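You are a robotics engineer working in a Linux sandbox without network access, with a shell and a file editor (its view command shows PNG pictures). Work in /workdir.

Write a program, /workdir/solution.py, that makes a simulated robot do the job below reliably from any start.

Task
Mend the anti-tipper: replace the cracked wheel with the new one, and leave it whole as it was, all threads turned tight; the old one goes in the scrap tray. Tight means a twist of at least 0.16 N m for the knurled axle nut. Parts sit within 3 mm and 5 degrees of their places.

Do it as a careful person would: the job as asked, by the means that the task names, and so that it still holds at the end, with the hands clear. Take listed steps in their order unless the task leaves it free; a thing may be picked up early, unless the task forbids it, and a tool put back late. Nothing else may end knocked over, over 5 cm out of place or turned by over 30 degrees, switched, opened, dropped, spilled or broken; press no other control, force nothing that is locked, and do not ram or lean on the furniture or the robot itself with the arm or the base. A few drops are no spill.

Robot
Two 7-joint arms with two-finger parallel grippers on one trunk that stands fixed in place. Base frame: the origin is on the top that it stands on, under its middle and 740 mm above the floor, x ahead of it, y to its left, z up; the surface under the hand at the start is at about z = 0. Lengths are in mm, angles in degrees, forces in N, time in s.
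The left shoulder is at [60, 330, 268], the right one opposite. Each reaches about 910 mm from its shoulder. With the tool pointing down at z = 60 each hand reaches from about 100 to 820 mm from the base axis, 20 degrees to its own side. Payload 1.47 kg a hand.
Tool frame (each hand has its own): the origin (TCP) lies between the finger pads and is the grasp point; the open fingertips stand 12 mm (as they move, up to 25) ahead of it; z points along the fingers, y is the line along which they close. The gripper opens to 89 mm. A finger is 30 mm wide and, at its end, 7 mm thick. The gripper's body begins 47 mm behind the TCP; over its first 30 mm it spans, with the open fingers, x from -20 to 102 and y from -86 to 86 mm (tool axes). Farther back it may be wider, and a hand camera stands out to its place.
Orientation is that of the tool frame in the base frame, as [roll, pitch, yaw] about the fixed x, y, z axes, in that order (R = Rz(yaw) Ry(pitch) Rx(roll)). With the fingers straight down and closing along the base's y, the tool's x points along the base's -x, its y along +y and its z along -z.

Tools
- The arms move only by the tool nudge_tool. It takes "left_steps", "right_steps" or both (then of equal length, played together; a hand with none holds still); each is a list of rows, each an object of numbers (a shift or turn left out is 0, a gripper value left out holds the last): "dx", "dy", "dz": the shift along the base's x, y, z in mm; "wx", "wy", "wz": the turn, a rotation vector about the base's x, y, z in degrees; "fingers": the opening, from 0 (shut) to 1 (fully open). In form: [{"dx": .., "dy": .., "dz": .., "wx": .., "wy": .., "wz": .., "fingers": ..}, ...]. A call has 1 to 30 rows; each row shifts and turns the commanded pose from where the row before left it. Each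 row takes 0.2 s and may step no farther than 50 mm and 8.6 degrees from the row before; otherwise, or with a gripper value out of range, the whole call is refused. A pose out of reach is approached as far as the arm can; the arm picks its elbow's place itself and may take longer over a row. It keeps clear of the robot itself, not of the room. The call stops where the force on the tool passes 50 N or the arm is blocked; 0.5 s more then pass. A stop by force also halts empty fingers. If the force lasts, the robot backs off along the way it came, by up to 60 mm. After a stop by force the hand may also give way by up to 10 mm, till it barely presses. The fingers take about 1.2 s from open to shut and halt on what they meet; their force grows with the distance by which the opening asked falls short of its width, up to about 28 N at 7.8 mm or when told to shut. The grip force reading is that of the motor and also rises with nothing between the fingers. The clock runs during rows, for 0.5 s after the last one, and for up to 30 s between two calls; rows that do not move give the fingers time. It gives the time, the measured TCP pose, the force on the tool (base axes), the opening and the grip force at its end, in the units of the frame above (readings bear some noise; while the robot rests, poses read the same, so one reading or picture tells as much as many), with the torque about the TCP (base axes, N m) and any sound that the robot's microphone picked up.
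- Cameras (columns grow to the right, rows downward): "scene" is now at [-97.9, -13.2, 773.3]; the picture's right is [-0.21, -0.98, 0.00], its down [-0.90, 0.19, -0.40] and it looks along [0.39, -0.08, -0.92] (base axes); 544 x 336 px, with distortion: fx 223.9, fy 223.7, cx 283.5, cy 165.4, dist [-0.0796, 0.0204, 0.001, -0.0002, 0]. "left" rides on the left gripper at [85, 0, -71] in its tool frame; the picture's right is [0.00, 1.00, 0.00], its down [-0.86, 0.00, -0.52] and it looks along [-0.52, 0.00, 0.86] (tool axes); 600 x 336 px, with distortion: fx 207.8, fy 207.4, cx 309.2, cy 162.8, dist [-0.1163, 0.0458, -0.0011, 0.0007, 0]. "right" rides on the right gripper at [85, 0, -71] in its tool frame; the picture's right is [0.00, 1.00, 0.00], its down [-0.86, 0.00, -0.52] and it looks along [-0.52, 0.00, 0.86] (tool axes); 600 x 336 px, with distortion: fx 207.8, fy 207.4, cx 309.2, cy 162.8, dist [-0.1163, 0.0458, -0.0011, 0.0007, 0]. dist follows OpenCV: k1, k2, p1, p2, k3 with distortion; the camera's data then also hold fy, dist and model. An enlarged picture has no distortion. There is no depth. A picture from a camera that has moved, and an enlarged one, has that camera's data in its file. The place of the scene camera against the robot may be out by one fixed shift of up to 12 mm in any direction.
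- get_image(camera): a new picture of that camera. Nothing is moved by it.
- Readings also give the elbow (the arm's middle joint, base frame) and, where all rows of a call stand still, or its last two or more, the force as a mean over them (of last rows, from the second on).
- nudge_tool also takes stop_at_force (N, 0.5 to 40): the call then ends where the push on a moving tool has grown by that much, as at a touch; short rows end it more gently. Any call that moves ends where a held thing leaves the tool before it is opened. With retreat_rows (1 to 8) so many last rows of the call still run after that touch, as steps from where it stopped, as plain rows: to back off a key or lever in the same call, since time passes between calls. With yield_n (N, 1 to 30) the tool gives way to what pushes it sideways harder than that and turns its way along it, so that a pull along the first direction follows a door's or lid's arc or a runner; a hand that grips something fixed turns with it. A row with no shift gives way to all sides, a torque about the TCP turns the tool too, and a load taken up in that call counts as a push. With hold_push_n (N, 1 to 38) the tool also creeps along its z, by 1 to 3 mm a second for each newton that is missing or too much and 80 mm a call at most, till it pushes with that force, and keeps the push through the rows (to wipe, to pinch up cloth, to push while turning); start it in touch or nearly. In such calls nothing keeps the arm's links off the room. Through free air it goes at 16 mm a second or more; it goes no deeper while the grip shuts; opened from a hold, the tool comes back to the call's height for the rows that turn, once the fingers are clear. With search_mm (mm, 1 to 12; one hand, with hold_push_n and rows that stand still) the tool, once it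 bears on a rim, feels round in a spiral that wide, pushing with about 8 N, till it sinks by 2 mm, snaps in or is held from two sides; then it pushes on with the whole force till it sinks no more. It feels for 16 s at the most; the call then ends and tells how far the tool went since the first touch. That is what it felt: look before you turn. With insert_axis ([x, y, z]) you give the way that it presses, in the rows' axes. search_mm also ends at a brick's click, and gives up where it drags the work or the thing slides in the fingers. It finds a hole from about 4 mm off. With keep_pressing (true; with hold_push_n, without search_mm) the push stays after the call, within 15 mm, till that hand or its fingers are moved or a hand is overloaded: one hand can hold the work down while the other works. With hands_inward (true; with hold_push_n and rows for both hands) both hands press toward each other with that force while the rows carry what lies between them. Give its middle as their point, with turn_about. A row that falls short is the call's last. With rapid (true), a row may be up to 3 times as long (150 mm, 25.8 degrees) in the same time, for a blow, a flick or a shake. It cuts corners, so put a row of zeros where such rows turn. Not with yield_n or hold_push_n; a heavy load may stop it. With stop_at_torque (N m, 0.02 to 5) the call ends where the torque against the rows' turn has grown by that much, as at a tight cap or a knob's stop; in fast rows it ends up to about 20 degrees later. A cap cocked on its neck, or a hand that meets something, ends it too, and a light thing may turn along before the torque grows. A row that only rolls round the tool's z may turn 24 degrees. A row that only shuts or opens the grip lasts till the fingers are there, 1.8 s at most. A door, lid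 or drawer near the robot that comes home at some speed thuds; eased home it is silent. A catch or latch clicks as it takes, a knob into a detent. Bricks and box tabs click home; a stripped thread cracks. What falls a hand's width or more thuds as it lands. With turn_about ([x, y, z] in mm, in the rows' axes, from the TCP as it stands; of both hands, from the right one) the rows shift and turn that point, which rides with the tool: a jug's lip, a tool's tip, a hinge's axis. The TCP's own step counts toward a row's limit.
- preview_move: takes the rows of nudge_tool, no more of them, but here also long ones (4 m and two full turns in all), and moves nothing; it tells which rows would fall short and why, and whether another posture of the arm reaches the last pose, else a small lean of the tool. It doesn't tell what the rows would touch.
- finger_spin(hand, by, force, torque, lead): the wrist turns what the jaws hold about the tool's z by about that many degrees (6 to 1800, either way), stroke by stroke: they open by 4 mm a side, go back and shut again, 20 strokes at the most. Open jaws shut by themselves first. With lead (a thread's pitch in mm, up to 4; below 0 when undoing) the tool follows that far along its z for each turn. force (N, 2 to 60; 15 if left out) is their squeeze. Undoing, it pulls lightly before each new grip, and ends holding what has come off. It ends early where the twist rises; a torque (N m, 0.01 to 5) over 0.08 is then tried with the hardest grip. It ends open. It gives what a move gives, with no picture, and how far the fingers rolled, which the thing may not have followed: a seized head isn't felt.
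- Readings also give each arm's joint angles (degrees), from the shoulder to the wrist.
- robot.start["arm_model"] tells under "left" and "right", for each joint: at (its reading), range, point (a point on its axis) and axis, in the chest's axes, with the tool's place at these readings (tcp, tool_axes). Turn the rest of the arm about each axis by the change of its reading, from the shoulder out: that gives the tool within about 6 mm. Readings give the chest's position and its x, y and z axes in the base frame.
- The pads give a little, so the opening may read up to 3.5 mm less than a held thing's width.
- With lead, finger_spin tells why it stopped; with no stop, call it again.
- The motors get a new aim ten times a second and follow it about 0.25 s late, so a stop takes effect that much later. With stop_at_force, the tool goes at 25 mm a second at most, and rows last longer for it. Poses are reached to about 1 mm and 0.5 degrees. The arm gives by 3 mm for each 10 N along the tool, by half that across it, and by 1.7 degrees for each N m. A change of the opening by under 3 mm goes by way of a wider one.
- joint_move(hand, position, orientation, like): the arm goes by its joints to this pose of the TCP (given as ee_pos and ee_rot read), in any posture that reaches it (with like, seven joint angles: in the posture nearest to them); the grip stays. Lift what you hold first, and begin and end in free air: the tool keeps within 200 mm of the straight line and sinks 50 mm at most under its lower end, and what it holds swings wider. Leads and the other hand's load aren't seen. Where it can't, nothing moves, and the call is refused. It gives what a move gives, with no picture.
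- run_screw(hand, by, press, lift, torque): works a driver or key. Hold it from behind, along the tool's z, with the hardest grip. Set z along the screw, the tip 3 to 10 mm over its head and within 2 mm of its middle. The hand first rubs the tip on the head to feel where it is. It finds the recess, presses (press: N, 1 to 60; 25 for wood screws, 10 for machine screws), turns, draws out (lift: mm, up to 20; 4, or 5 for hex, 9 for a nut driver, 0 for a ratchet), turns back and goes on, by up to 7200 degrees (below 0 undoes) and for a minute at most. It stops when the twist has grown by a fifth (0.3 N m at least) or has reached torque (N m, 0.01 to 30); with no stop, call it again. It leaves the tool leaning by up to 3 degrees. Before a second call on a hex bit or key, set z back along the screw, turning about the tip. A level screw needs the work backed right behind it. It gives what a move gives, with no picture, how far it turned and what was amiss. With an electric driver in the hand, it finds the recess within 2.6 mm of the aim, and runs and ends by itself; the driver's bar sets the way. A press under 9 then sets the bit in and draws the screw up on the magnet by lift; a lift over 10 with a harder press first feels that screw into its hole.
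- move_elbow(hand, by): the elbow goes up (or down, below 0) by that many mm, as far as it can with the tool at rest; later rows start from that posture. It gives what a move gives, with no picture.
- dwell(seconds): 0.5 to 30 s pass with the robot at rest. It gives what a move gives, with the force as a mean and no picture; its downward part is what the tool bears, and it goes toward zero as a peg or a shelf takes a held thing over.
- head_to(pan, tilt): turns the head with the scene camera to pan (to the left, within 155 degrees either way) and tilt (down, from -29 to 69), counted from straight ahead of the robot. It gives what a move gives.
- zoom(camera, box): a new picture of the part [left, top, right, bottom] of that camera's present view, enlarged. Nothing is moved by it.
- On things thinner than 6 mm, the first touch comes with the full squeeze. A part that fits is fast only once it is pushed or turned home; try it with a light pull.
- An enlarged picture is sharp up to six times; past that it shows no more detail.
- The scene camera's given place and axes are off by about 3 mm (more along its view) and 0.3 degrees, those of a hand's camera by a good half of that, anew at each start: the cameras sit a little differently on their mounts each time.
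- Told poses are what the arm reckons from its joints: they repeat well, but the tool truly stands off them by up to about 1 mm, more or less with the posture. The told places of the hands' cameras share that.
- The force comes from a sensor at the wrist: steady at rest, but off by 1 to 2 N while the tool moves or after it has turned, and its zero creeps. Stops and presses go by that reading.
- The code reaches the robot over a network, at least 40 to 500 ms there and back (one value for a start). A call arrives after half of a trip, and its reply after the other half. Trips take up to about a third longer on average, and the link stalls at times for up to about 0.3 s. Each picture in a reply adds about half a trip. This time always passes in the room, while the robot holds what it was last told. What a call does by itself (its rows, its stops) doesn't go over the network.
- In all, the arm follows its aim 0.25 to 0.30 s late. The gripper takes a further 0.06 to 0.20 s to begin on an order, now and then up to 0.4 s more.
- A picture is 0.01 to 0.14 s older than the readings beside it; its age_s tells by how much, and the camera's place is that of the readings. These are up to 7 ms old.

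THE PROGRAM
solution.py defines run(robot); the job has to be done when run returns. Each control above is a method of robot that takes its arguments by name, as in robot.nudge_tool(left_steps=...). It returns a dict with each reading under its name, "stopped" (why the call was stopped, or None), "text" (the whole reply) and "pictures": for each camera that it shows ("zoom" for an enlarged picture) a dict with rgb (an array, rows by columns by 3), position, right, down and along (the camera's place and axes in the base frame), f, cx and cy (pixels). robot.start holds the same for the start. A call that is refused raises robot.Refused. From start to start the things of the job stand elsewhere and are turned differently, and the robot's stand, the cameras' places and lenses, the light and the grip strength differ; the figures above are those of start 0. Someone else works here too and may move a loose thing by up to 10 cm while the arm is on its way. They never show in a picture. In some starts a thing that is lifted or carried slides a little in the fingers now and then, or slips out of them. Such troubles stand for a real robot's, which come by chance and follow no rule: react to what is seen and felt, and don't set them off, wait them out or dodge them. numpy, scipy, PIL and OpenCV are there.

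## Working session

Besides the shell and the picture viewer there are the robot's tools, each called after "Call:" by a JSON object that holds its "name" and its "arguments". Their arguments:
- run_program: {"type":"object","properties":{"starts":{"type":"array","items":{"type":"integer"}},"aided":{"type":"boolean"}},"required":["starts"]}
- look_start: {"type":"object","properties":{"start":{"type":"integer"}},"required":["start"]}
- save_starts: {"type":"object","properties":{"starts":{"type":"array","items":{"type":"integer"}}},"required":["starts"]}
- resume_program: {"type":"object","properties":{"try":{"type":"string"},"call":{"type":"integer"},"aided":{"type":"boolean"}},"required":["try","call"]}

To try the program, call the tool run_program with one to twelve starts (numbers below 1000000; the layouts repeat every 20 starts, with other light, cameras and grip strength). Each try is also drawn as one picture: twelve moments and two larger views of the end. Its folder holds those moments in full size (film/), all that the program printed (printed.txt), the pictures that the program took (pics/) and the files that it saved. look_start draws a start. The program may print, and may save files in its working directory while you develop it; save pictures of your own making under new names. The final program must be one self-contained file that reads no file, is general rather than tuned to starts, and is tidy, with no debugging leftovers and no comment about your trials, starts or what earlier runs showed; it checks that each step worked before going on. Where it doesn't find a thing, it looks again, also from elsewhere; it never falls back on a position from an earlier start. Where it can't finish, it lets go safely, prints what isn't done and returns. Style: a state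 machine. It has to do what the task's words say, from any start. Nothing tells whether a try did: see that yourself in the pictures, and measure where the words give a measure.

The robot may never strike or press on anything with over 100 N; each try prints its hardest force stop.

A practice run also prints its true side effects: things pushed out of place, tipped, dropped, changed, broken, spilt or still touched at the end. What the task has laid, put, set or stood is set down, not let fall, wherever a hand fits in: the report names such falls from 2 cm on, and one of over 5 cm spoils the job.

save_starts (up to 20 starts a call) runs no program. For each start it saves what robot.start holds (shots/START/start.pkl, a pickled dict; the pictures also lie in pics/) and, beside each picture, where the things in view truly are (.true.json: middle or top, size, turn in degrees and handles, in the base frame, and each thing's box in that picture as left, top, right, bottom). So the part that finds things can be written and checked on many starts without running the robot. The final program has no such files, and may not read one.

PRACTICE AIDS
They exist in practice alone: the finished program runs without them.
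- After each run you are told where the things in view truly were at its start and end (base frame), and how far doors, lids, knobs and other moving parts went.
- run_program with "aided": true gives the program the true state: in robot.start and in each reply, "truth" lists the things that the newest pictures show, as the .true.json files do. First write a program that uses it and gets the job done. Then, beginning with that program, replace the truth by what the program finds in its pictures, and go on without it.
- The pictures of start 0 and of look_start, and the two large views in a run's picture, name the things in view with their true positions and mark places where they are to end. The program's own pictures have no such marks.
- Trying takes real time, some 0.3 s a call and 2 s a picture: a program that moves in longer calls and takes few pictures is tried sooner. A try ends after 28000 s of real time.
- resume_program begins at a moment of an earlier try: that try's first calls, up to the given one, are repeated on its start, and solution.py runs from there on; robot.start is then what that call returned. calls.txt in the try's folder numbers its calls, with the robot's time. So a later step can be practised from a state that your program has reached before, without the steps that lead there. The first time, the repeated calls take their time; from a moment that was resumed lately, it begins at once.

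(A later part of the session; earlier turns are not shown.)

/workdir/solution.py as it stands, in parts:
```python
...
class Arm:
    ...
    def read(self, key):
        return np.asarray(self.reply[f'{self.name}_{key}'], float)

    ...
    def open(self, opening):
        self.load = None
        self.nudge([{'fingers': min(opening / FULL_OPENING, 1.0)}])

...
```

```bash
cd /workdir && cat src/c_arm.py
```

```text
# ---------------------------------------------------------------------------- moving

FULL_OPENING = 89.0
TRAVEL_Z = 140.0        # TCP height at which fingers and load clear the work
WRIST_RANGE = 150.0     # the hand's heading stays this near to the arm's own direction


def orientation(pose):
    return Rotation.from_euler('xyz', pose[..., 3:] + [180, 0, 0], degrees=True)


def to_base(pose, points):
    return pose[:3] + orientation(pose).apply(points)


def with_z(pose, z):
    return np.r_[pose[:2], z, pose[3:]]


def pose_holding(centre, held, lean, heading):
    """The pose that brings the point `held` of the tool frame to `centre`."""
    angles = np.array([0.0, lean, heading])
    return np.r_[centre - orientation(np.r_[centre, angles]).apply(held), angles]


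def near_angle(angle, reference):
    return reference + (angle - reference + 180) % 360 - 180


def fingertip(opening):
    """How far the fingertips stand ahead of the TCP."""
    return np.interp(opening, [30, 45, 57, 70, 89], [25.2, 23.8, 21.8, 18.6, 12.5])


def hand_points(part):
    """Points on the underside of the gripper as it works on the part, in the tool frame."""
    gap, tip = part.opening / 2, fingertip(2 * part.radius)
    faces = [(-15, 15, part.radius, gap + 7, tip), (-15, 15, gap + 7, gap + 14, tip - 12),
             (-15, 15, gap + 14, gap + 32, tip - 65), (-15, 15, gap + 32, gap + 50, tip - 85),
             (-20, 102, 0, 52, -47), (-50, 110, 0, 52, -90), (-50, 50, 0, 50, -180)]
    return np.array([(x, side * y, z) for x0, x1, y0, y1, z in faces for side in (1, -1)
                     for x in np.linspace(x0, x1, 2 + int((x1 - x0) / 16))
                     for y in np.linspace(y0, y1, 2 + int((y1 - y0) / 16))])


def rows_between(start, goal, step, turn=8.2):
    count = max(np.linalg.norm(goal[:3] - start[:3]) / step, np.abs(goal[3:] - start[3:]).sum() / turn, 1)
    way = np.linspace(start, goal, int(np.ceil(count)) + 1)
    turned = orientation(way)
    steps = np.hstack([np.diff(way[:, :3], axis=0), (turned[1:] * turned[:-1].inv()).as_rotvec(degrees=True)])
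    return [dict(zip(('dx', 'dy', 'dz', 'wx', 'wy', 'wz'), row)) for row in steps.tolist()]


class Camera:
    """A camera, with the colour that the table has in it and the error of its told place."""

    def __init__(self, robot, name):
        self.robot, self.name = robot, name
        self.table = np.array([4.7, -0.16, -0.2], np.float32)
        self.error = np.zeros(3)        # in the axes of what carries the camera
        self.carrier = np.eye(3)

    def wide(self):
        picture = self.robot.get_image(camera=self.name)['pictures'][self.name]
        table = table_colour(picture)
        self.table = self.table if table is None else table
        return View(picture, self.table, -self.carrier @ self.error)

    def close_up(self, wide, centre, reach):
        """An enlarged view of all that lies within `reach` (x, y, z) of `centre` in the wide view."""
        corners = centre + (np.indices((2, 2, 2)).reshape(3, -1).T * 2 - 1) * reach
        pixels = np.clip(wide.project(corners), 0, wide.size)
        low, high = pixels.min(0), pixels.max(0)
        half = wide.size / 2 * np.clip(((high - low) / wide.size).max(), 1 / 6, 1)
        middle = np.clip((low + high) / 2, half, wide.size - half)
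        reply = self.robot.zoom(camera=self.name, box=[int(edge) for edge in (*(middle - half), *(middle + half))])
        return View(reply['pictures']['zoom'], self.table, -self.carrier @ self.error)


class Arm:
    def __init__(self, robot, name):
        self.robot, self.name = robot, name
        model = robot.start['arm_model'][name]
        self.shoulder = np.array(model['point'][0][:2])
        self.wrist_sense = -np.sign(np.dot(model['axis'][6], model['tool_axes'][2]))
        self.home = np.array([300.0, np.sign(self.shoulder[1]) * 360, 350, 0, 0, 0])
        self.camera = Camera(robot, name)
        self.reply = robot.start
        self.aim = self.pose        # the commanded pose
        self.load = None            # the part in the fingers
        self.axle = None            # where this arm finds the axle

    def read(self, key):
        return np.asarray(self.reply[f'{self.name}_{key}'], float)

    def bearing(self, point):
        return np.degrees(np.arctan2(point[1] - self.shoulder[1], point[0] - self.shoulder[0]))

    @property
    def pose(self):
        position, (roll, lean, heading) = self.read('ee_pos'), self.read('ee_rot')
        wound = self.bearing(position) + self.wrist_sense * self.read('joint angles')[6]
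        return np.r_[position, near_angle(roll, 180) - 180, lean, near_angle(heading, wound)]

    def wound(self, pose):
        """The pose with its heading wound to suit this arm's wrist, or None if the wrist can't take it."""
        bearing = self.bearing(pose)
        heading = near_angle(pose[5], bearing)
        return np.r_[pose[:5], heading] if abs(heading - bearing) <= WRIST_RANGE else None

    def look(self, centre=None, reach=None):
        """The hand camera's wide view, or its close-up of a place."""
        self.camera.carrier = orientation(self.pose).as_matrix()
        wide = self.camera.wide()
        return wide if centre is None else self.camera.close_up(wide, centre, reach)

    def holds(self, part):
        return abs(self.read('opening') + 1 - 2 * part.radius) < 3.5

    def nudge(self, rows, **options):
        """Play rows; tells whether they ran without a stop."""
        self.reply = self.robot.nudge_tool(**{f'{self.name}_steps': rows}, **options)
        if self.reply['stopped']:
            self.aim = self.pose
        if self.load and not self.holds(self.load):
            part, self.load = self.load, None
            raise Setback(f'the {part.name} has left the fingers')
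        return not self.reply['stopped']

    def move(self, goal, step=None, **options):
        """Go straight to a pose; tells whether the hand got there."""
        rows = rows_between(self.aim, goal, step or (20 if self.load else 45))
        free = all(self.nudge(rows[i:i + 30], **options) for i in range(0, len(rows), 30))
        miss = np.abs(self.pose - goal)
        arrived = free and miss[:3].max() < 5 and miss[3:].max() < 3
        self.aim = goal if arrived else self.pose
        return arrived

    def go(self, *way, **options):
        for goal in way:
            if np.abs(goal - self.aim).max() > 0.2 and not self.move(goal, **options):
                raise Setback(f'the {self.name} hand was held up')

    def ease_to(self, goal):
        self.go(goal, step=5, stop_at_force=6)

    def rise(self):
        self.go(with_z(self.aim, max(self.aim[2], TRAVEL_Z)))

    def open(self, opening):
        self.load = None
        self.nudge([{'fingers': min(opening / FULL_OPENING, 1.0)}])

    def grip(self, part):
        self.nudge([{'fingers': 0.0}])
        if not self.holds(part):
            self.open(part.opening)
            raise Setback(f'the fingers missed the {part.name}')
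        self.load = part

    def spin(self, by, **options):
        self.load = None
        self.reply = self.robot.finger_spin(hand=self.name, by=by, lead=float(np.sign(by) * PITCH), **options)
        self.aim = self.pose
        return self.reply['text']

    def twist(self):
        """The torque on the hand about the vertical, N m."""
        return float(self.read('wrist_torque')[2])

    def reaches(self, way):
        rows = [row for a, b in zip([self.aim, *way], way) for row in rows_between(a, b, 600, 120)]
        return 'every row is in reach' in self.robot.preview_move(**{f'{self.name}_steps': rows})['text']

    def route_over(self, goal):
        """A way to travel height over the pose, from which the hand can get down to it; or None.

        The way is the direct one if that is in reach, or else one round the front of the trunk.
        """
        over = with_z(goal, max(goal[2], TRAVEL_Z))
        up = with_z(self.aim, max(self.aim[2], over[2]))
        front = np.r_[230, np.clip(goal[1], -150, 150), over[2], 0, 0, goal[5]]
        ways = [up, with_z(goal, up[2]), over], [up, with_z(front, up[2]), front, over]
        return next((way for way in ways if self.reaches([*way, goal])), None)

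    def go_home(self):
        if np.abs(self.aim - self.home).max() > 1:
            self.rise()
            self.go(*(self.route_over(self.home) or [with_z(self.aim, self.home[2]), self.home]))
```

```bash
cd /workdir && cat src/d_job.py src/z_dev.py dev/mk.sh
```

```text
# ---------------------------------------------------------------------------- the job

HEADINGS = range(-180, 180, 15)
LEANS = (0, 12, -12, 24, -24, -45, -60)
GOOD_MATCH = 0.6
ATTEMPTS = 6
WORK_CENTRE, WORK_REACH = np.array([200.0, 20.0, 0.0]), np.array([230.0, 340.0, 0.0])


class State(Enum):
    SURVEY = 'find the work'
    CAP_OFF = 'take off the cap'
    NUT_OFF = 'take off the nut'
    SCRAP = 'lay the cracked wheel in the scrap tray'
    WHEEL_ON = 'put on the new wheel'
    NUT_ON = 'put on the nut'
    TIGHTEN = 'tighten the nut'
    CAP_ON = 'put on the cap'
    CHECK = 'check the finished work'
    DONE = 'nothing'


class Job:
    def __init__(self, robot):
        self.robot = robot
        self.arms = [Arm(robot, 'left'), Arm(robot, 'right')]
        self.scene = Camera(robot, 'scene')
        self.axle = self.tray = self.room = None
        self.mounted = [OLD_WHEEL, NUT, CAP]
        self.last_seen = {}     # part: where it last was, off the axle
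        self.doubtful = None    # a part that may or may not be on the axle
        self.decoys = []        # (part, place) of things that only look like a part
        self.blocked = []       # poses that could not be got down to

    # ------------------------------------------------------------------ looking

    def survey(self):
        """Move the hands out of the scene camera's way and map the table."""
        for arm in self.arms:
            arm.go_home()
        view = self.scene.close_up(self.scene.wide(), WORK_CENTRE, WORK_REACH)
        self.tray = spot_tray(view, WORK_CENTRE, 360) or self.tray
        lying = {}
        for part in {NEW_WHEEL, *self.last_seen} - set(self.mounted):
            places = self.candidates(view, part, WORK_CENTRE, 420)
            if places:
                lying[part] = Place(places[0], UP)
        if self.axle is not None:
            self.room = Room(view, self.axle, self.tray, lying)
        return view

    def candidates(self, view, part, centre, half):
        """Where the part may be lying, the likeliest first."""
        known = self.last_seen.get(part, centre)
        found = [(score - np.linalg.norm(place[:2] - known[:2]) / 1000, place)
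                 for score, place in spot(view, part, centre, half, part.half)
                 if not any(other is part and np.linalg.norm(place - decoy) < 20 for other, decoy in self.decoys)]
        return [place for _, place in sorted(found, key=lambda pair: -pair[0])]

    def see_lying(self, arm, part, centre):
        """The part's exact place on the table near `centre`, or None."""
        wide = arm.look()
        for guess in self.candidates(wide, part, centre, 120)[:2]:
            view = arm.camera.close_up(wide, guess, part.radius + 8)
            place = fit(view, [part], Place(guess, UP), (8, 8, 0.3, 0.5, 0.5, 0.1))
            if place.match > GOOD_MATCH:
                self.last_seen[part] = place.centre
                return place
        return None

    def see_on_axle(self, arm, part):
        """The part's exact place on the axle, at whatever height, or None."""
        view = arm.look(at_height(arm.axle, part.seat + 5), part.radius + 6)
        places = [fit(view, [part], Place(at_height(arm.axle, z), UP), (0.4, 0.4, 8, 2, 2, 0.1))
                  for z in np.arange(part.seat, STUD_TOP + part.half, 10)]
        places = [place for place in places if place.match > GOOD_MATCH and place.centre[2] > part.seat - 4
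                  and np.linalg.norm(place.centre[:2] - arm.axle) < 3]
        return max(places, key=lambda place: place.match, default=None)

    def see_held(self, arm):
        """The exact place of the part in the fingers."""
        part, pose = arm.load, arm.pose
        frame = orientation(pose).as_matrix()
        guess = Place(to_base(pose, [0, 0, part.depth]), UP)
        place = fit(arm.look(guess.centre, part.radius + 8), [part], guess, (5, 0.5, 3, 2, 10, 2), frame)
        return place if place.match > GOOD_MATCH else None

    def calibrate(self, arm):
        """Look at the axle from two opposite sides; that tells both its place and the camera's error."""
        sightings = []
        for side in (-90, 90):
            poses = [np.r_[self.axle, TRAVEL_Z, 0, 0, side + turn] for turn in (0, 15, -15, 30, -30)]
            self.travel(*self.plan(poses, CAP, [arm], in_order=True))
            rough = spot(arm.look(), OLD_WHEEL, self.axle, 40, OLD_WHEEL.seat)
            if not rough:
                raise Setback('the axle is not where the scene camera showed it')
            view = arm.look(rough[0][1] + 10 * UP, 36)
            place = fit(view, self.mounted, Place(rough[0][1], UP), (8, 8, 4, 0.3, 0.3, 0.1))
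            if place.match < GOOD_MATCH:
                raise Setback('the wheel, nut and cap do not show clearly')
            sightings.append((place.centre, arm.camera.carrier))
        terms = np.vstack([np.hstack([np.eye(3)[:, :2], carrier]) for _, carrier in sightings])
        values = np.concatenate([centre - OLD_WHEEL.seat * UP for centre, _ in sightings])
        answer = np.linalg.lstsq(terms, values, rcond=None)[0]
        arm.axle, arm.camera.error = answer[:2], arm.camera.error + answer[2:]

    # ------------------------------------------------------------------ planning

    def plan(self, poses, part, arms, in_order=False):
        """Of the poses and arms, the pair in reach that leaves the most room; and the way there."""
        outline = hand_points(part)
        options = []
        for rank, pose in enumerate(poses):
            points = to_base(pose, outline)
            if points[:, 2].min() < 0.5:
                continue
            crowding = np.sum(np.clip(10 - self.room.clearance(points, part), 0, 20) ** 2) / 100
            failed = sum(np.abs(pose[:3] - other[:3]).max() < 12 and abs(near_angle(pose[5] - other[5], 0)) < 25
                         for other in self.blocked)
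            for arm in arms:
                goal = arm.wound(pose)
                if goal is not None:
                    effort = (abs(goal[4]) / 4 + abs(goal[5] - arm.aim[5]) / 100
                              + 3 * (goal[1] * arm.shoulder[1] < 0))
                    options.append((rank if in_order else crowding + effort + 50 * failed, arm, goal))
        for _, arm, goal in sorted(options, key=lambda option: option[0])[:300]:
            way = arm.route_over(goal)
            if way:
                return arm, goal, way
        raise Setback(f'no hand can reach the place for the {part.name}')

    @staticmethod
    def travel(arm, goal, way):
        arm.go(*way)
        return arm, goal

    @staticmethod
    def poses_at(centres, part, leans=(0,), held=None):
        """Poses that hold the part's middle at one of the centres, with the fingertips off the table."""
        poses = []
        for centre in centres:
            for lean in leans:
                corner = fingertip(2 * part.radius) * np.cos(np.radians(lean)) + 15 * abs(np.sin(np.radians(lean)))
                for heading in HEADINGS:
                    pose = pose_holding(centre, [0, 0, part.depth] if held is None else held, lean, heading)
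                    poses.append(with_z(pose, max(pose[2], corner + 2)))
        return poses

    def axle_pose(self, arm, part, z):
        """The pose in which this arm, as it is headed now, holds the part on the axle at height z."""
        return pose_holding(at_height(arm.axle, z), [0, 0, part.depth], 0, arm.aim[5])

    def over_axle(self, part, arms):
        """Bring one of the arms over the axle, headed so that it can work on the part there."""
        arm, _ = self.travel(*self.plan(self.poses_at([at_height(self.axle, part.seat)], part), part, arms))
        arm.go(with_z(self.axle_pose(arm, part, part.seat), TRAVEL_Z))
        return arm

    def tray_poses(self):
        along = turn_2d(self.tray.yaw)[:, 0]
        centres = [at_height(self.tray.centre + shift * along, TRAY_FLOOR + OLD_WHEEL.half) for shift in (0, 18, -18)]
        return self.poses_at(centres, OLD_WHEEL, LEANS[:5])

    def free_spot(self, part):
        spots = self.room.free_spots()
        return next(at_height(spot, part.half) for spot in spots
                    if all(np.linalg.norm(spot[:2] - pose[:2]) > 50 for pose in self.blocked))

    # ------------------------------------------------------------------ handling

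    def get_down(self, arm, goal):
        try:
            arm.ease_to(goal)
        except Setback:
            self.blocked.append(goal)
            raise

    def close_in(self, arm, part):
        """From over the axle, bring the open fingers round the part there."""
        arm.open(part.opening)
        place = self.see_on_axle(arm, part)
        if place is None:
            self.doubtful = part
            raise Setback(f'the {part.name} does not show on the axle')
        arm.ease_to(self.axle_pose(arm, part, place.centre[2]))
        return place

    def lift_off(self, arm):
        part = self.doubtful = arm.load
        arm.go(with_z(arm.aim, STUD_TOP + part.half + part.depth + 8), step=4, stop_at_force=20)
        arm.rise()
        self.mounted.remove(part)
        self.last_seen[part] = arm.pose[:3]

    def pick_up(self, part):
        """Take the part from the table, following it if it was moved."""
        if part not in self.room.lying:
            raise Setback(f'the {part.name} does not show on the table')
        centre, arms = self.room.lying[part].centre, self.arms
        for _ in range(4):
            arm, goal = self.travel(*self.plan(self.poses_at([centre], part, LEANS), part, arms))
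            arm.open(part.opening)
            arms, planned = [arm], centre
            for gap in (2 * part.half + 10, 0):
                place = self.see_lying(arm, part, centre)
                if place is None:
                    self.decoys.append((part, centre))
                    raise Setback(f'the {part.name} is not where it was seen')
                centre = place.centre
                if np.linalg.norm(centre - planned) > 10:
                    break
                self.get_down(arm, goal + np.r_[centre - planned + gap * UP, 0, 0, 0])
            else:
                arm.grip(part)
                self.doubtful = part
                arm.rise()
                return arm
            self.room.lying[part] = place
        raise Setback(f'the {part.name} keeps moving')

    def set_down(self, arm, goal):
        """Lower the load till it bears at about this pose, and let go."""
        part = arm.load
        self.last_seen[part] = goal[:3]
        self.get_down(arm, with_z(goal, goal[2] + 14))
        if arm.move(with_z(goal, goal[2] - 8), step=2, stop_at_force=3):
            raise Setback(f'nothing bears the {part.name}')
        arm.open(part.opening)
        arm.rise()
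        self.doubtful = None

    def set_aside(self, arm, lean=0):
        part = arm.load
        poses = self.poses_at([self.free_spot(part)], part, [lean])
        self.set_down(*self.travel(*self.plan(poses, part, [arm])))
        if self.see_lying(arm, part, self.last_seen[part]) is None:
            print(f'The {part.name} does not show where it was set down.')

    def arm_for_aside(self, part):
        return self.plan(self.poses_at([self.free_spot(part)], part), part, self.arms)[0]

    def fetch(self, part):
        """Bring the part over the axle, held upright; returns the arm and the part's place."""
        for _ in range(4):
            self.survey()
            arm = self.pick_up(part)
            if abs(arm.aim[4]) < 3:
                self.over_axle(part, [arm])
                place = self.see_held(arm)
                if place and place.tilt < 5 and np.linalg.norm(place.centre - to_base(arm.pose, [0, 0, part.depth])) < 7:
                    return arm, place
            self.set_aside(arm, round(arm.aim[4]))
        raise Setback(f'the {part.name} does not sit square in the fingers')

    def put_on(self, part, height):
        """Set the part on the axle with its middle at `height`, and look that it is there."""
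        if part in self.mounted:
            arm = self.over_axle(part, self.arms)
            below = self.close_in(arm, part).centre[2] - arm.aim[2]
            arm.grip(part)
        else:
            arm, place = self.fetch(part)
            below = place.centre[2] - arm.pose[2]
            mouth = place.centre - part.half * place.axis
            arm.go(np.r_[arm.pose[:2] + arm.axle - mouth[:2], arm.aim[2:]])
        self.doubtful = part
        arm.move(with_z(arm.aim, height - below), step=3, stop_at_force=3)
        for _ in range(3):
            arm.nudge([{'dz': 0.0}] * 10, hold_push_n=part.push, search_mm=4)
            arm.aim = arm.pose
            if arm.pose[2] + below < height + 2.5:
                break
        else:
            raise Setback(f'the {part.name} does not go down on the axle')
        arm.open(part.opening)
        place = self.see_on_axle(arm, part)
        if place is None or place.centre[2] > height + 1.3 or place.tilt > 5:
            raise Setback(f'the {part.name} does not sit in its place')
        if part not in self.mounted:
            self.mounted.append(part)
        self.doubtful = None
        return arm

    def let_go_safely(self, arm):
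        """Set down what the hand holds, if anything, and lift the hand clear."""
        if arm.load:
            part = arm.load
            if arm.move(with_z(arm.aim, max(arm.aim[2], TRAVEL_Z)), step=4, stop_at_force=20):
                try:
                    self.set_aside(arm, round(arm.aim[4]))
                except Setback:
                    if arm.load:
                        arm.move(with_z(arm.aim, 0), step=4, stop_at_force=3)
            arm.open(part.opening)
        elif arm.read('opening') < 30:
            arm.open(arm.read('opening') + 15)
        arm.rise()

    def recover(self):
        """After a setback: free the hands, and find out whether the part in doubt is on the axle."""
        for arm in self.arms:
            self.let_go_safely(arm)
        part = self.doubtful
        if part:
            for arm in self.arms:
                arm.go_home()
            there = self.see_on_axle(self.over_axle(part, self.arms), part)
            self.mounted = [other for other in self.mounted if other is not part] + [part] * bool(there)
            self.last_seen.setdefault(part, at_height(self.axle, 0))
            self.doubtful = None

    # ------------------------------------------------------------------ the states

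    def find_work(self):
        self.robot.head_to(pan=0, tilt=67)
        view = self.survey()
        found = spot(view, OLD_WHEEL, WORK_CENTRE, 400, OLD_WHEEL.seat)
        if not found:
            raise Setback('the cracked wheel does not show')
        self.axle = found[0][1][:2]
        self.decoys = [(part, place) for part in (CAP, NUT)
                       for _, place in spot(view, part, WORK_CENTRE, 420, part.half)
                       if np.linalg.norm(place[:2] - self.axle) > 80]
        self.room = Room(view, self.axle, self.tray, {})
        for arm in self.arms:
            self.calibrate(arm)
            arm.go_home()
        exact = np.mean([arm.axle for arm in self.arms], 0)
        self.scene.error[:2] += self.axle - exact
        self.axle = exact
        return State.CAP_OFF

    def take_off_cap(self):
        if CAP in self.mounted:
            self.survey()
            arm = self.over_axle(CAP, [self.arm_for_aside(CAP)])
            self.close_in(arm, CAP)
            arm.grip(CAP)
            self.lift_off(arm)
            self.set_aside(arm)
        return State.NUT_OFF

    def take_off_nut(self):
        if NUT in self.mounted:
            self.survey()
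            arm = self.over_axle(NUT, [self.arm_for_aside(NUT)])
            for _ in range(8):
                self.close_in(arm, NUT)
                if 'come off' in arm.spin(-720, force=60):
                    break
            else:
                raise Setback('the nut does not come off')
            arm.grip(NUT)
            self.lift_off(arm)
            self.set_aside(arm)
        return State.SCRAP

    def scrap_wheel(self):
        self.survey()
        if self.tray is None:
            raise Setback('the scrap tray does not show')
        if OLD_WHEEL in self.mounted:
            arm = self.over_axle(OLD_WHEEL, [self.plan(self.tray_poses(), OLD_WHEEL, self.arms)[0]])
            self.close_in(arm, OLD_WHEEL)
            arm.grip(OLD_WHEEL)
            self.lift_off(arm)
        elif self.wheel_in_tray():
            return State.CHECK if CAP in self.mounted else State.WHEEL_ON
        else:
            arm = self.pick_up(OLD_WHEEL)
        for _ in range(4):
            _, goal = self.travel(*self.plan(self.tray_poses(), OLD_WHEEL, [arm]))
            planned = self.tray
            self.tray = self.room.tray = spot_tray(arm.look(), planned.centre, 120) or planned
            if np.linalg.norm(self.tray.centre - planned.centre) < 8:
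                self.set_down(arm, goal + np.r_[self.tray.centre - planned.centre, 0, 0, 0, 0])
                return State.SCRAP
        raise Setback('the scrap tray keeps moving')

    def wheel_in_tray(self):
        place = self.room.lying.get(OLD_WHEEL)
        return place is not None and self.tray.beyond(place.centre) < -OLD_WHEEL.radius + 6

    def put_on_wheel(self):
        self.put_on(NEW_WHEEL, NEW_WHEEL.seat)
        return State.NUT_ON

    def put_on_nut(self):
        self.put_on(NUT, NUT.seat + THREAD_LENGTH)
        return State.TIGHTEN

    def tighten_nut(self):
        if NUT not in self.mounted:
            return State.NUT_ON
        arm = min(self.arms, key=lambda arm: np.linalg.norm(arm.aim[:2] - self.axle))
        self.over_axle(NUT, [arm])
        for _ in range(8):
            self.close_in(arm, NUT)
            if 'twist' in arm.spin(720, force=30, torque=0.25):
                break
        if self.close_in(arm, NUT).centre[2] > NUT.seat + 1.3:
            arm.spin(-360, force=60)
            raise Setback('the nut does not run down its thread')
        self.over_axle(NUT, [arm])
        self.close_in(arm, NUT)
        idle = arm.twist()
        arm.grip(NUT)
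        peak = idle
        for _ in range(10):
            arm.move(arm.aim - [0, 0, 0, 0, 0, 4])
            peak = max(peak, arm.twist())
        arm.open(NUT.opening)
        twist = peak - max(idle, arm.twist())
        if twist < TIGHT + 0.03:
            raise Setback(f'the nut took only {twist:.2f} N m')
        print(f'The nut is tight: {twist:.2f} N m.')
        return State.CAP_ON

    def put_on_cap(self):
        self.put_on(CAP, CAP.seat)
        return State.CHECK

    def check(self):
        self.survey()
        if not self.wheel_in_tray():
            return State.SCRAP
        arm = self.over_axle(CAP, self.arms)
        seat = at_height(arm.axle, NEW_WHEEL.seat)
        place = fit(arm.look(seat + 10 * UP, 36), [NEW_WHEEL, NUT, CAP], Place(seat, UP), (1, 1, 3, 2, 2, 0.1))
        arm.go_home()
        if place.match < GOOD_MATCH or np.linalg.norm(place.centre - seat) > 3 or place.tilt > 5:
            raise Setback('the wheel, nut and cap do not show in their places')
        return State.DONE

    def run(self):
        steps = {State.SURVEY: self.find_work, State.CAP_OFF: self.take_off_cap, State.NUT_OFF: self.take_off_nut,
                 State.SCRAP: self.scrap_wheel, State.WHEEL_ON: self.put_on_wheel, State.NUT_ON: self.put_on_nut,
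                 State.TIGHTEN: self.tighten_nut, State.CAP_ON: self.put_on_cap, State.CHECK: self.check}
        visits = dict.fromkeys(steps, 0)
        state, upset = State.SURVEY, False
        while state is not State.DONE and visits[state] < ATTEMPTS:
            visits[state] += 1
            try:
                if upset:
                    self.recover()
                state, upset = steps[state](), False
            except (Setback, self.robot.Refused) as trouble:
                print(f'While trying to {state.value}: {trouble}.')
                upset = True
        if state is State.DONE:
            print('The anti-tipper is mended.')
        else:
            self.give_up(list(steps)[list(steps).index(state):])

    def give_up(self, left_over):
        for arm in self.arms:
            try:
                self.let_go_safely(arm)
                arm.go_home()
            except (Setback, self.robot.Refused) as trouble:
                print(f'While moving clear: {trouble}.')
        print('Not done:', '; '.join(state.value for state in left_over))


def run(robot):
    Job(robot).run()


# ---- development only: logging against the truth
import json as _json, traceback as _tb
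_LOG=open('log.txt','w',buffering=1); _REC=[]
_NAMES={'cracked wheel':'cracked wheel','new wheel':'new wheel','axle nut':'knurled axle nut','axle cap':'axle cap'}
np.set_printoptions(precision=1,suppress=True,linewidth=200)
class _Proxy:
    def __init__(s,r): s._r=r; s.n=0; s.t=0; s.truth={}; s.start=r.start; s.Refused=r.Refused; s.pv=0; s.pic=None
    def __getattr__(s,name):
        f=getattr(s._r,name)
        def call(**k):
            s.n+=1
            r=f(**k)
            if name=='preview_move': s.pv+=1; return r
            s.t=r.get('time',s.t)
            if name in('get_image','zoom'):
                s.pic=s.n; s.truth={}
                for t in r.get('truth',[]):
                    if 'centre' in t: s.truth[t['name']]=t
            else:
                ex=[l[:150] for l in r['text'].split('\n') if not l.startswith(('left','right','chest','head','time'))]
                h=k.get('hand') or ('left' if 'left_steps' in k else 'right')
                if ex or name!='nudge_tool': log(name,h,{a:b for a,b in k.items() if 'steps' not in a and a!='hand'},r[h+'_ee_pos'],r[h+'_ee_rot'],'op',r[h+'_opening'],'F',r[h+'_ft_force'],ex)
            return r
        return call
def log(*a): print('%4d %6.1f'%(_P.n,_P.t),*a,file=_LOG)
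def _true(part):
    t=_P.truth.get(_NAMES[part.name]); return t
_fit=fit
def fit(view,stack,guess,slack,frame=np.eye(3)):
    p=_fit(view,stack,guess,slack,frame); t=_true(stack[0])
    _REC.append(dict(pic=_P.pic,stack=[q.name for q in stack],pos=view.position.tolist(),table=[float(x) for x in _P.table],guess=guess.centre.tolist(),gaxis=guess.axis.tolist(),slack=list(slack),frame=frame.tolist(),centre=p.centre.tolist(),axis=p.axis.tolist(),match=p.match,true=t))
    log('  fit',stack[0].name,len(stack),p.centre,'tilt %.1f m %.2f'%(p.tilt,p.match),*(('ERR',p.centre-t['centre'],'true tilt',t['tilt']) if t else ()))
    return p
_Vi=View.__init__
def _vi(s,p,table,shift): _P.table=table; _Vi(s,p,table,shift)
View.__init__=_vi
def _wrap(name,after=None):
    f=getattr(Job,name)
    def g(s,*a,**k):
        if not after: log('>',name,*[getattr(x,'name',x) for x in a])
        r=f(s,*a,**k)
        if after: after(s,r,*a)
        return r
    setattr(Job,name,g)
def _pl(s,r,poses,part,*a):
    log('  plan',part.name,r[0].name,r[1],'via' if len(r[2])>3 else '','previews',_P.pv,'clear %.0f'%s.room.clearance(to_base(r[1],hand_points(part)),part).min()); _P.pv=0
def _sv(s,r):
    t=_P.truth.get('scrap tray')
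    log('  survey tray',s.tray,t and (t['centre'],t['yaw']),*([(p.name,pl.centre[:2],_true(p) and (_true(p)['centre'],_true(p)['tilt'])) for p,pl in s.room.lying.items()] if s.room else []))
    if s.room:
        for p in s.last_seen:
            if p not in s.room.lying and p not in s.mounted: log('  NOT SEEN',p.name,_true(p))
_wrap('plan',_pl); _wrap('survey',_sv); _wrap('calibrate',lambda s,r,arm: log('  calibrated',arm.name,arm.axle,arm.camera.error))
for _n in 'find_work take_off_cap take_off_nut scrap_wheel put_on_wheel put_on_nut tighten_nut put_on_cap check recover pick_up set_aside'.split(): _wrap(_n)
_Si=Setback.__init__
def _si(s,*a): Exception.__init__(s,*a); log('SETBACK',*a)
Setback.__init__=_si
_st=spot_tray
def spot_tray(view,centre,half):
    r=_st(view,centre,half); t=_P.truth.get('scrap tray')
    if half<200: log('  tray',r,t and (t['centre'],t['yaw']))
    return r
def run(robot):
    global _P
    _P=_Proxy(robot)
    try: Job(_P).run()
    finally: _json.dump(_REC,open('fits.json','w'))
cd /workdir; cat src/a_parts.py src/b_vision.py src/c_arm.py src/d_job.py > final.py
if [ "$1" = final ]; then cp final.py solution.py; else cat final.py src/z_dev.py $1 > solution.py; fi
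python3 -c "import ast;ast.parse(open('/workdir/solution.py').read())"; wc -l final.py
```

```bash
cd /workdir && sh dev/mk.sh && python3 -c "
import os; os.chdir('/tmp'); exec(open('/workdir/solution.py').read()); print('ok')" && cat dev/dry.py
```

```text
1028 final.py
ok
"""dry run: ideal mock robot, stubbed vision; catches coding errors only"""
import sys,os,pickle,glob,numpy as np,builtins,ast
sys.path.insert(0,'/workdir/dev'); from rect import load
from scipy.spatial.transform import Rotation as Rot
src=open('/workdir/solution.py').read()
os.makedirs('/tmp/dry',exist_ok=True); os.chdir('/tmp/dry')
import types; M=types.ModuleType('sol'); sys.modules['sol']=M; G=M.__dict__; exec(compile(src,'solution.py','exec'),G)
tree=ast.parse(src); stored={n.id for n in ast.walk(tree) if isinstance(n,ast.Name) and not isinstance(n.ctx,ast.Load)}|{a.arg for a in ast.walk(tree) if isinstance(a,ast.arg)}|{h.name for h in ast.walk(tree) if isinstance(h,(ast.ExceptHandler,ast.FunctionDef))}
print('undefined:',{n.id for n in ast.walk(tree) if isinstance(n,ast.Name)}-stored-set(G)-set(dir(builtins)))
class R:
    class Refused(Exception): pass
    def __init__(s):
        s.start=pickle.load(open('/workdir/shots/2/start.pkl','rb')); s.s={k:v for k,v in s.start.items() if k!='pictures'}; s.n=0; s.w=0
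    def rep(s,**k): s.s['time']+=1; return {**s.s,'stopped':None,'text':'',**k}
    def nudge_tool(s,left_steps=None,right_steps=None,**k):
        h='left' if left_steps else 'right'; rows=left_steps or right_steps; assert len(rows)<=30
        for r in rows:
            d=np.array([r.get(x,0) for x in('dx','dy','dz')]); w=np.array([r.get(x,0) for x in('wx','wy','wz')]); assert np.linalg.norm(d)<=50 and np.linalg.norm(w)<=8.6
            s.s[h+'_ee_pos']=list(s.s[h+'_ee_pos']+d); s.s[h+'_ee_rot']=list((Rot.from_rotvec(w,degrees=True)*Rot.from_euler('xyz',s.s[h+'_ee_rot'],degrees=True)).as_euler('xyz',degrees=True))
            j=list(s.s[h+'_joint angles']); j[6]+=w[2]*(1 if h=='left' else -1); s.s[h+'_joint angles']=j
            s.s[h+'_wrist_torque']=[0,0,0.3 if w[2]<0 else 0]
            if 'fingers' in r:
                s.s[h+'_opening']=r['fingers']*89 or s.s[h+'_opening']-15
        return s.rep(stopped='force' if k.get('stop_at_force')==3 else None)
    def preview_move(s,**k): assert len(list(k.values())[0])<=30; return dict(text='every row is in reach')
    def head_to(s,**k): return s.rep()
    def dwell(s,**k): return s.rep()
    def finger_spin(s,**k): return s.rep(text='it has come off; the twist at the wrist rose')
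    def get_image(s,camera): return dict(pictures={camera:load('/workdir/runs/013_start2/pics/004_scene.png')},text='')
    def zoom(s,camera,box): return dict(pictures={'zoom':load('/workdir/runs/013_start2/pics/006_zoom.png')},text='')
f0,s0=G['fit'],G['spot']
def fit(view,stack,guess,*a,**k):
    f0(view,stack,guess,*a,**k); return G['Place'](guess.centre,guess.axis,0.9 if guess.axis[2]>0.9 else 0.5)
def spot(view,part,centre,half,height):
    r=s0(view,part,centre,half,height)
    if part.name=='cracked wheel' and height<30 and half>200: return [(1,np.array([150,138.,height]))]
    return r or [(1,np.array([centre[0],centre[1],height]))]
G['fit'],G['spot']=fit,spot
G['run'](R())
```

Call:
{"name": "run_program", "arguments": {"starts": [0,4,9,15], "aided": true}}

```text
start 0: the program ran to its end; ended at 774 s after 314 calls; force stops 0; side effects: none; picture: runs/023_start0/film.png
truly, at the start (base frame, mm): new wheel middle [271.0, -8.0, 11.0], turned 129.0 degrees; knurled axle nut middle [250.0, -100.0, 74.0], turned -90.0 degrees; axle cap middle [250.0, -100.0, 89.0], turned -90.0 degrees; cracked wheel middle [250.0, -100.0, 55.0], turned -90.0 degrees; scrap tray top [233.0, 183.0, 4.0], turned -69.0 degrees; wheel leaflet middle [518.0, -142.0, 133.0], turned -82.0 degrees; angle bracket middle [435.0, 220.0, 30.0], turned -65.0 degrees; safety goggles middle [540.0, 230.0, 37.0], turned -96.0 degrees; masking tape middle [540.0, -440.0, 13.0], turned -90.0 degrees; scrap tray middle [233.0, 183.0, 15.0], turned -69.0 degrees; marker pen middle [435.0, -490.0, 9.0], turned -82.0 degrees; tape measure middle [670.0, -430.0, 33.0], turned -70.0 degrees; sanding block middle [430.0, 370.0, 15.0], turned -78.0 degrees; box of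 wood screws middle [665.0, 220.0, 26.0], turned -85.0 degrees
truly, at the end (base frame, mm): new wheel middle [250.0, -100.0, 55.0], turned 129.0 degrees; knurled axle nut middle [250.0, -100.0, 74.0], turned 42.0 degrees; axle cap middle [139.0, -77.0, 9.0], turned -6.0 degrees; cracked wheel middle [234.0, 184.0, 15.0], turned -90.0 degrees; scrap tray top [233.0, 183.0, 4.0], turned -69.0 degrees; sanding block middle [430.0, 370.0, 15.0], turned -78.0 degrees; glue bottle middle [530.0, 400.0, 88.0], turned -80.0 degrees; angle bracket middle [435.0, 220.0, 30.0], turned -65.0 degrees; scrap tray middle [233.0, 183.0, 15.0], turned -69.0 degrees; marker pen middle [435.0, -490.0, 9.0], turned -82.0 degrees; safety goggles middle [540.0, 230.0, 37.0], turned -96.0 degrees; wheel leaflet middle [518.0, -142.0, 133.0], turned -82.0 degrees; masking tape middle [540.0, -440.0, 13.0], turned -90.0 degrees
While trying to take off the cap: the axle cap has left the fingers.
While trying to take off the cap: the right hand was held up.
The nut is tight: 0.45 N m.
While trying to put on the cap: the axle cap is not where it was seen.
While trying to put on the cap: the axle cap is not where it was seen.
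While trying to put on the cap: the axle cap is not where it was seen.
While trying to put on the cap: the axle cap is not where it was seen.
While trying to put on the cap: the axle cap does not show on the table.
While trying to put on the cap: the axle cap does not show on the table.
Not done: put on the cap; check the finished work

start 4: the program ran to its end; ended at 962 s after 423 calls; force stops 0; side effects: none; picture: runs/023_start4/film.png
truly, at the start (base frame, mm): new wheel middle [79.0, 227.0, 11.0], turned 95.0 degrees; knurled axle nut middle [150.0, 50.0, 74.0], turned -90.0 degrees; axle cap middle [150.0, 50.0, 89.0], turned -90.0 degrees; cracked wheel middle [150.0, 50.0, 55.0], turned -90.0 degrees; scrap tray top [219.0, 83.0, 4.0], turned 109.0 degrees; wheel leaflet middle [445.0, 5.0, 133.0], turned -92.0 degrees; safety goggles middle [440.0, 380.0, 37.0], turned -96.0 degrees; angle bracket middle [335.0, 370.0, 30.0], turned -65.0 degrees; scrap tray middle [219.0, 83.0, 15.0], turned 109.0 degrees; masking tape middle [440.0, -290.0, 13.0], turned -90.0 degrees; glue bottle middle [430.0, 550.0, 88.0], turned -80.0 degrees; box of wood screws middle [565.0, 370.0, 26.0], turned -85.0 degrees; sanding block middle [330.0, 520.0, 15.0], turned -78.0 degrees; tape measure middle [570.0, -280.0, 33.0], turned -70.0 degrees; marker pen middle [335.0, -340.0, 9.0], turned -82.0 degrees; duct tape middle [550.0, 530.0, 24.0], turned -90.0 degrees
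truly, at the end (base frame, mm): new wheel middle [150.0, 50.0, 55.0], turned 78.0 degrees; knurled axle nut middle [150.0, 50.0, 74.0], turned 33.0 degrees; axle cap middle [150.0, 50.0, 89.0], turned -27.0 degrees; cracked wheel middle [243.0, 128.0, 15.0], turned -43.0 degrees; scrap tray top [236.0, 116.0, 4.0], turned 135.0 degrees; safety goggles middle [440.0, 380.0, 37.0], turned -96.0 degrees; angle bracket middle [335.0, 370.0, 30.0], turned -65.0 degrees; marker pen middle [335.0, -340.0, 9.0], turned -82.0 degrees; nail brush middle [330.0, -490.0, 17.0], turned -100.0 degrees; glue bottle middle [430.0, 550.0, 88.0], turned -80.0 degrees; masking tape middle [440.0, -290.0, 13.0], turned -90.0 degrees; sanding block middle [330.0, 520.0, 15.0], turned -78.0 degrees; spring clamp middle [452.0, -459.0, 12.0], turned -85.0 degrees; oil can middle [550.0, -459.0, 93.0], turned -75.0 degrees; scrap tray middle [236.0, 116.0, 15.0], turned 135.0 degrees; tape measure middle [570.0, -280.0, 33.0], turned -70.0 degrees
While trying to put on the new wheel: the right hand was held up.
While trying to put on the new wheel: the fingers missed the new wheel.
While trying to put on the new wheel: the fingers missed the new wheel.
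The nut is tight: 0.37 N m.
The anti-tipper is mended.

start 9: the program ran to its end; ended at 755 s after 288 calls; force stops 0; side effects: none; picture: runs/023_start9/film.png
truly, at the start (base frame, mm): new wheel middle [247.0, 115.0, 11.0], turned 51.0 degrees; knurled axle nut middle [200.0, 50.0, 74.0], turned -90.0 degrees; axle cap middle [200.0, 50.0, 89.0], turned -90.0 degrees; cracked wheel middle [200.0, 50.0, 55.0], turned -90.0 degrees; scrap tray top [32.0, 146.0, 4.0], turned 87.0 degrees; safety goggles middle [490.0, 380.0, 37.0], turned -96.0 degrees; angle bracket middle [385.0, 370.0, 30.0], turned -65.0 degrees; wheel leaflet middle [540.0, -1.0, 133.0], turned -94.0 degrees; sanding block middle [380.0, 520.0, 15.0], turned -78.0 degrees; glue bottle middle [480.0, 550.0, 88.0], turned -80.0 degrees; box of wood screws middle [615.0, 370.0, 26.0], turned -85.0 degrees; duct tape middle [600.0, 530.0, 24.0], turned -90.0 degrees
truly, at the end (base frame, mm): new wheel middle [200.0, 50.0, 55.0], turned 81.0 degrees; knurled axle nut middle [200.0, 50.0, 74.0], turned -14.0 degrees; axle cap middle [200.0, 50.0, 89.0], turned -89.0 degrees; cracked wheel middle [33.0, 128.0, 15.0], turned -105.0 degrees; scrap tray top [32.0, 146.0, 4.0], turned 87.0 degrees; angle bracket middle [385.0, 370.0, 30.0], turned -65.0 degrees; safety goggles middle [490.0, 380.0, 37.0], turned -96.0 degrees; marker pen middle [385.0, -340.0, 9.0], turned -82.0 degrees; nail brush middle [380.0, -490.0, 17.0], turned -100.0 degrees; sanding block middle [380.0, 520.0, 15.0], turned -78.0 degrees; glue bottle middle [480.0, 550.0, 88.0], turned -80.0 degrees; masking tape middle [490.0, -290.0, 13.0], turned -90.0 degrees; spring clamp middle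 [502.0, -459.0, 12.0], turned -85.0 degrees; oil can middle [600.0, -459.0, 93.0], turned -75.0 degrees
The nut is tight: 0.33 N m.
The anti-tipper is mended.

start 15: the program ran to its end; ended at 829 s after 316 calls; force stops 0; side effects: none; picture: runs/023_start15/film.png
truly, at the start (base frame, mm): new wheel middle [103.0, -30.0, 11.0], turned 160.0 degrees; knurled axle nut middle [150.0, -100.0, 74.0], turned -90.0 degrees; axle cap middle [150.0, -100.0, 89.0], turned -90.0 degrees; cracked wheel middle [150.0, -100.0, 55.0], turned -90.0 degrees; scrap tray top [93.0, 166.0, 4.0], turned -99.0 degrees; wheel leaflet middle [393.0, -125.0, 133.0], turned -92.0 degrees; masking tape middle [440.0, -440.0, 13.0], turned -90.0 degrees; marker pen middle [335.0, -490.0, 9.0], turned -82.0 degrees; tape measure middle [570.0, -430.0, 33.0], turned -70.0 degrees; spring clamp middle [452.0, -609.0, 12.0], turned -85.0 degrees; safety goggles middle [440.0, 230.0, 37.0], turned -96.0 degrees; nail brush middle [330.0, -640.0, 17.0], turned -100.0 degrees; box of wood screws middle [565.0, 220.0, 26.0], turned -85.0 degrees; oil can middle [550.0, -610.0, 93.0], turned -75.0 degrees; angle bracket middle [335.0, 220.0, 30.0], turned -65.0 degrees
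truly, at the end (base frame, mm): new wheel middle [150.0, -100.0, 55.0], turned -140.0 degrees; knurled axle nut middle [150.0, -100.0, 74.0], turned 76.0 degrees; axle cap middle [150.0, -100.0, 89.0], turned 0.0 degrees; cracked wheel middle [86.0, 164.0, 15.0], turned 20.0 degrees; scrap tray top [93.0, 166.0, 4.0], turned -99.0 degrees; glue bottle middle [430.0, 400.0, 88.0], turned -80.0 degrees; sanding block middle [330.0, 370.0, 15.0], turned -78.0 degrees; safety goggles middle [440.0, 230.0, 37.0], turned -96.0 degrees; angle bracket middle [335.0, 220.0, 30.0], turned -65.0 degrees; marker pen middle [335.0, -490.0, 9.0], turned -82.0 degrees; wheel leaflet middle [393.0, -125.0, 133.0], turned -92.0 degrees; masking tape middle [440.0, -440.0, 13.0], turned -90.0 degrees; duct tape middle [550.0, 380.0, 24.0], turned -90.0 degrees; tape measure middle [570.0, -430.0, 33.0], turned -70.0 degrees; nail brush middle [330.0, -640.0, 17.0], turned -100.0 degrees; scrap tray middle [93.0, 166.0, 15.0], turned -99.0 degrees
While trying to lay the cracked wheel in the scrap tray: the left hand was held up.
The nut is tight: 0.29 N m.
The anti-tipper is mended.
```

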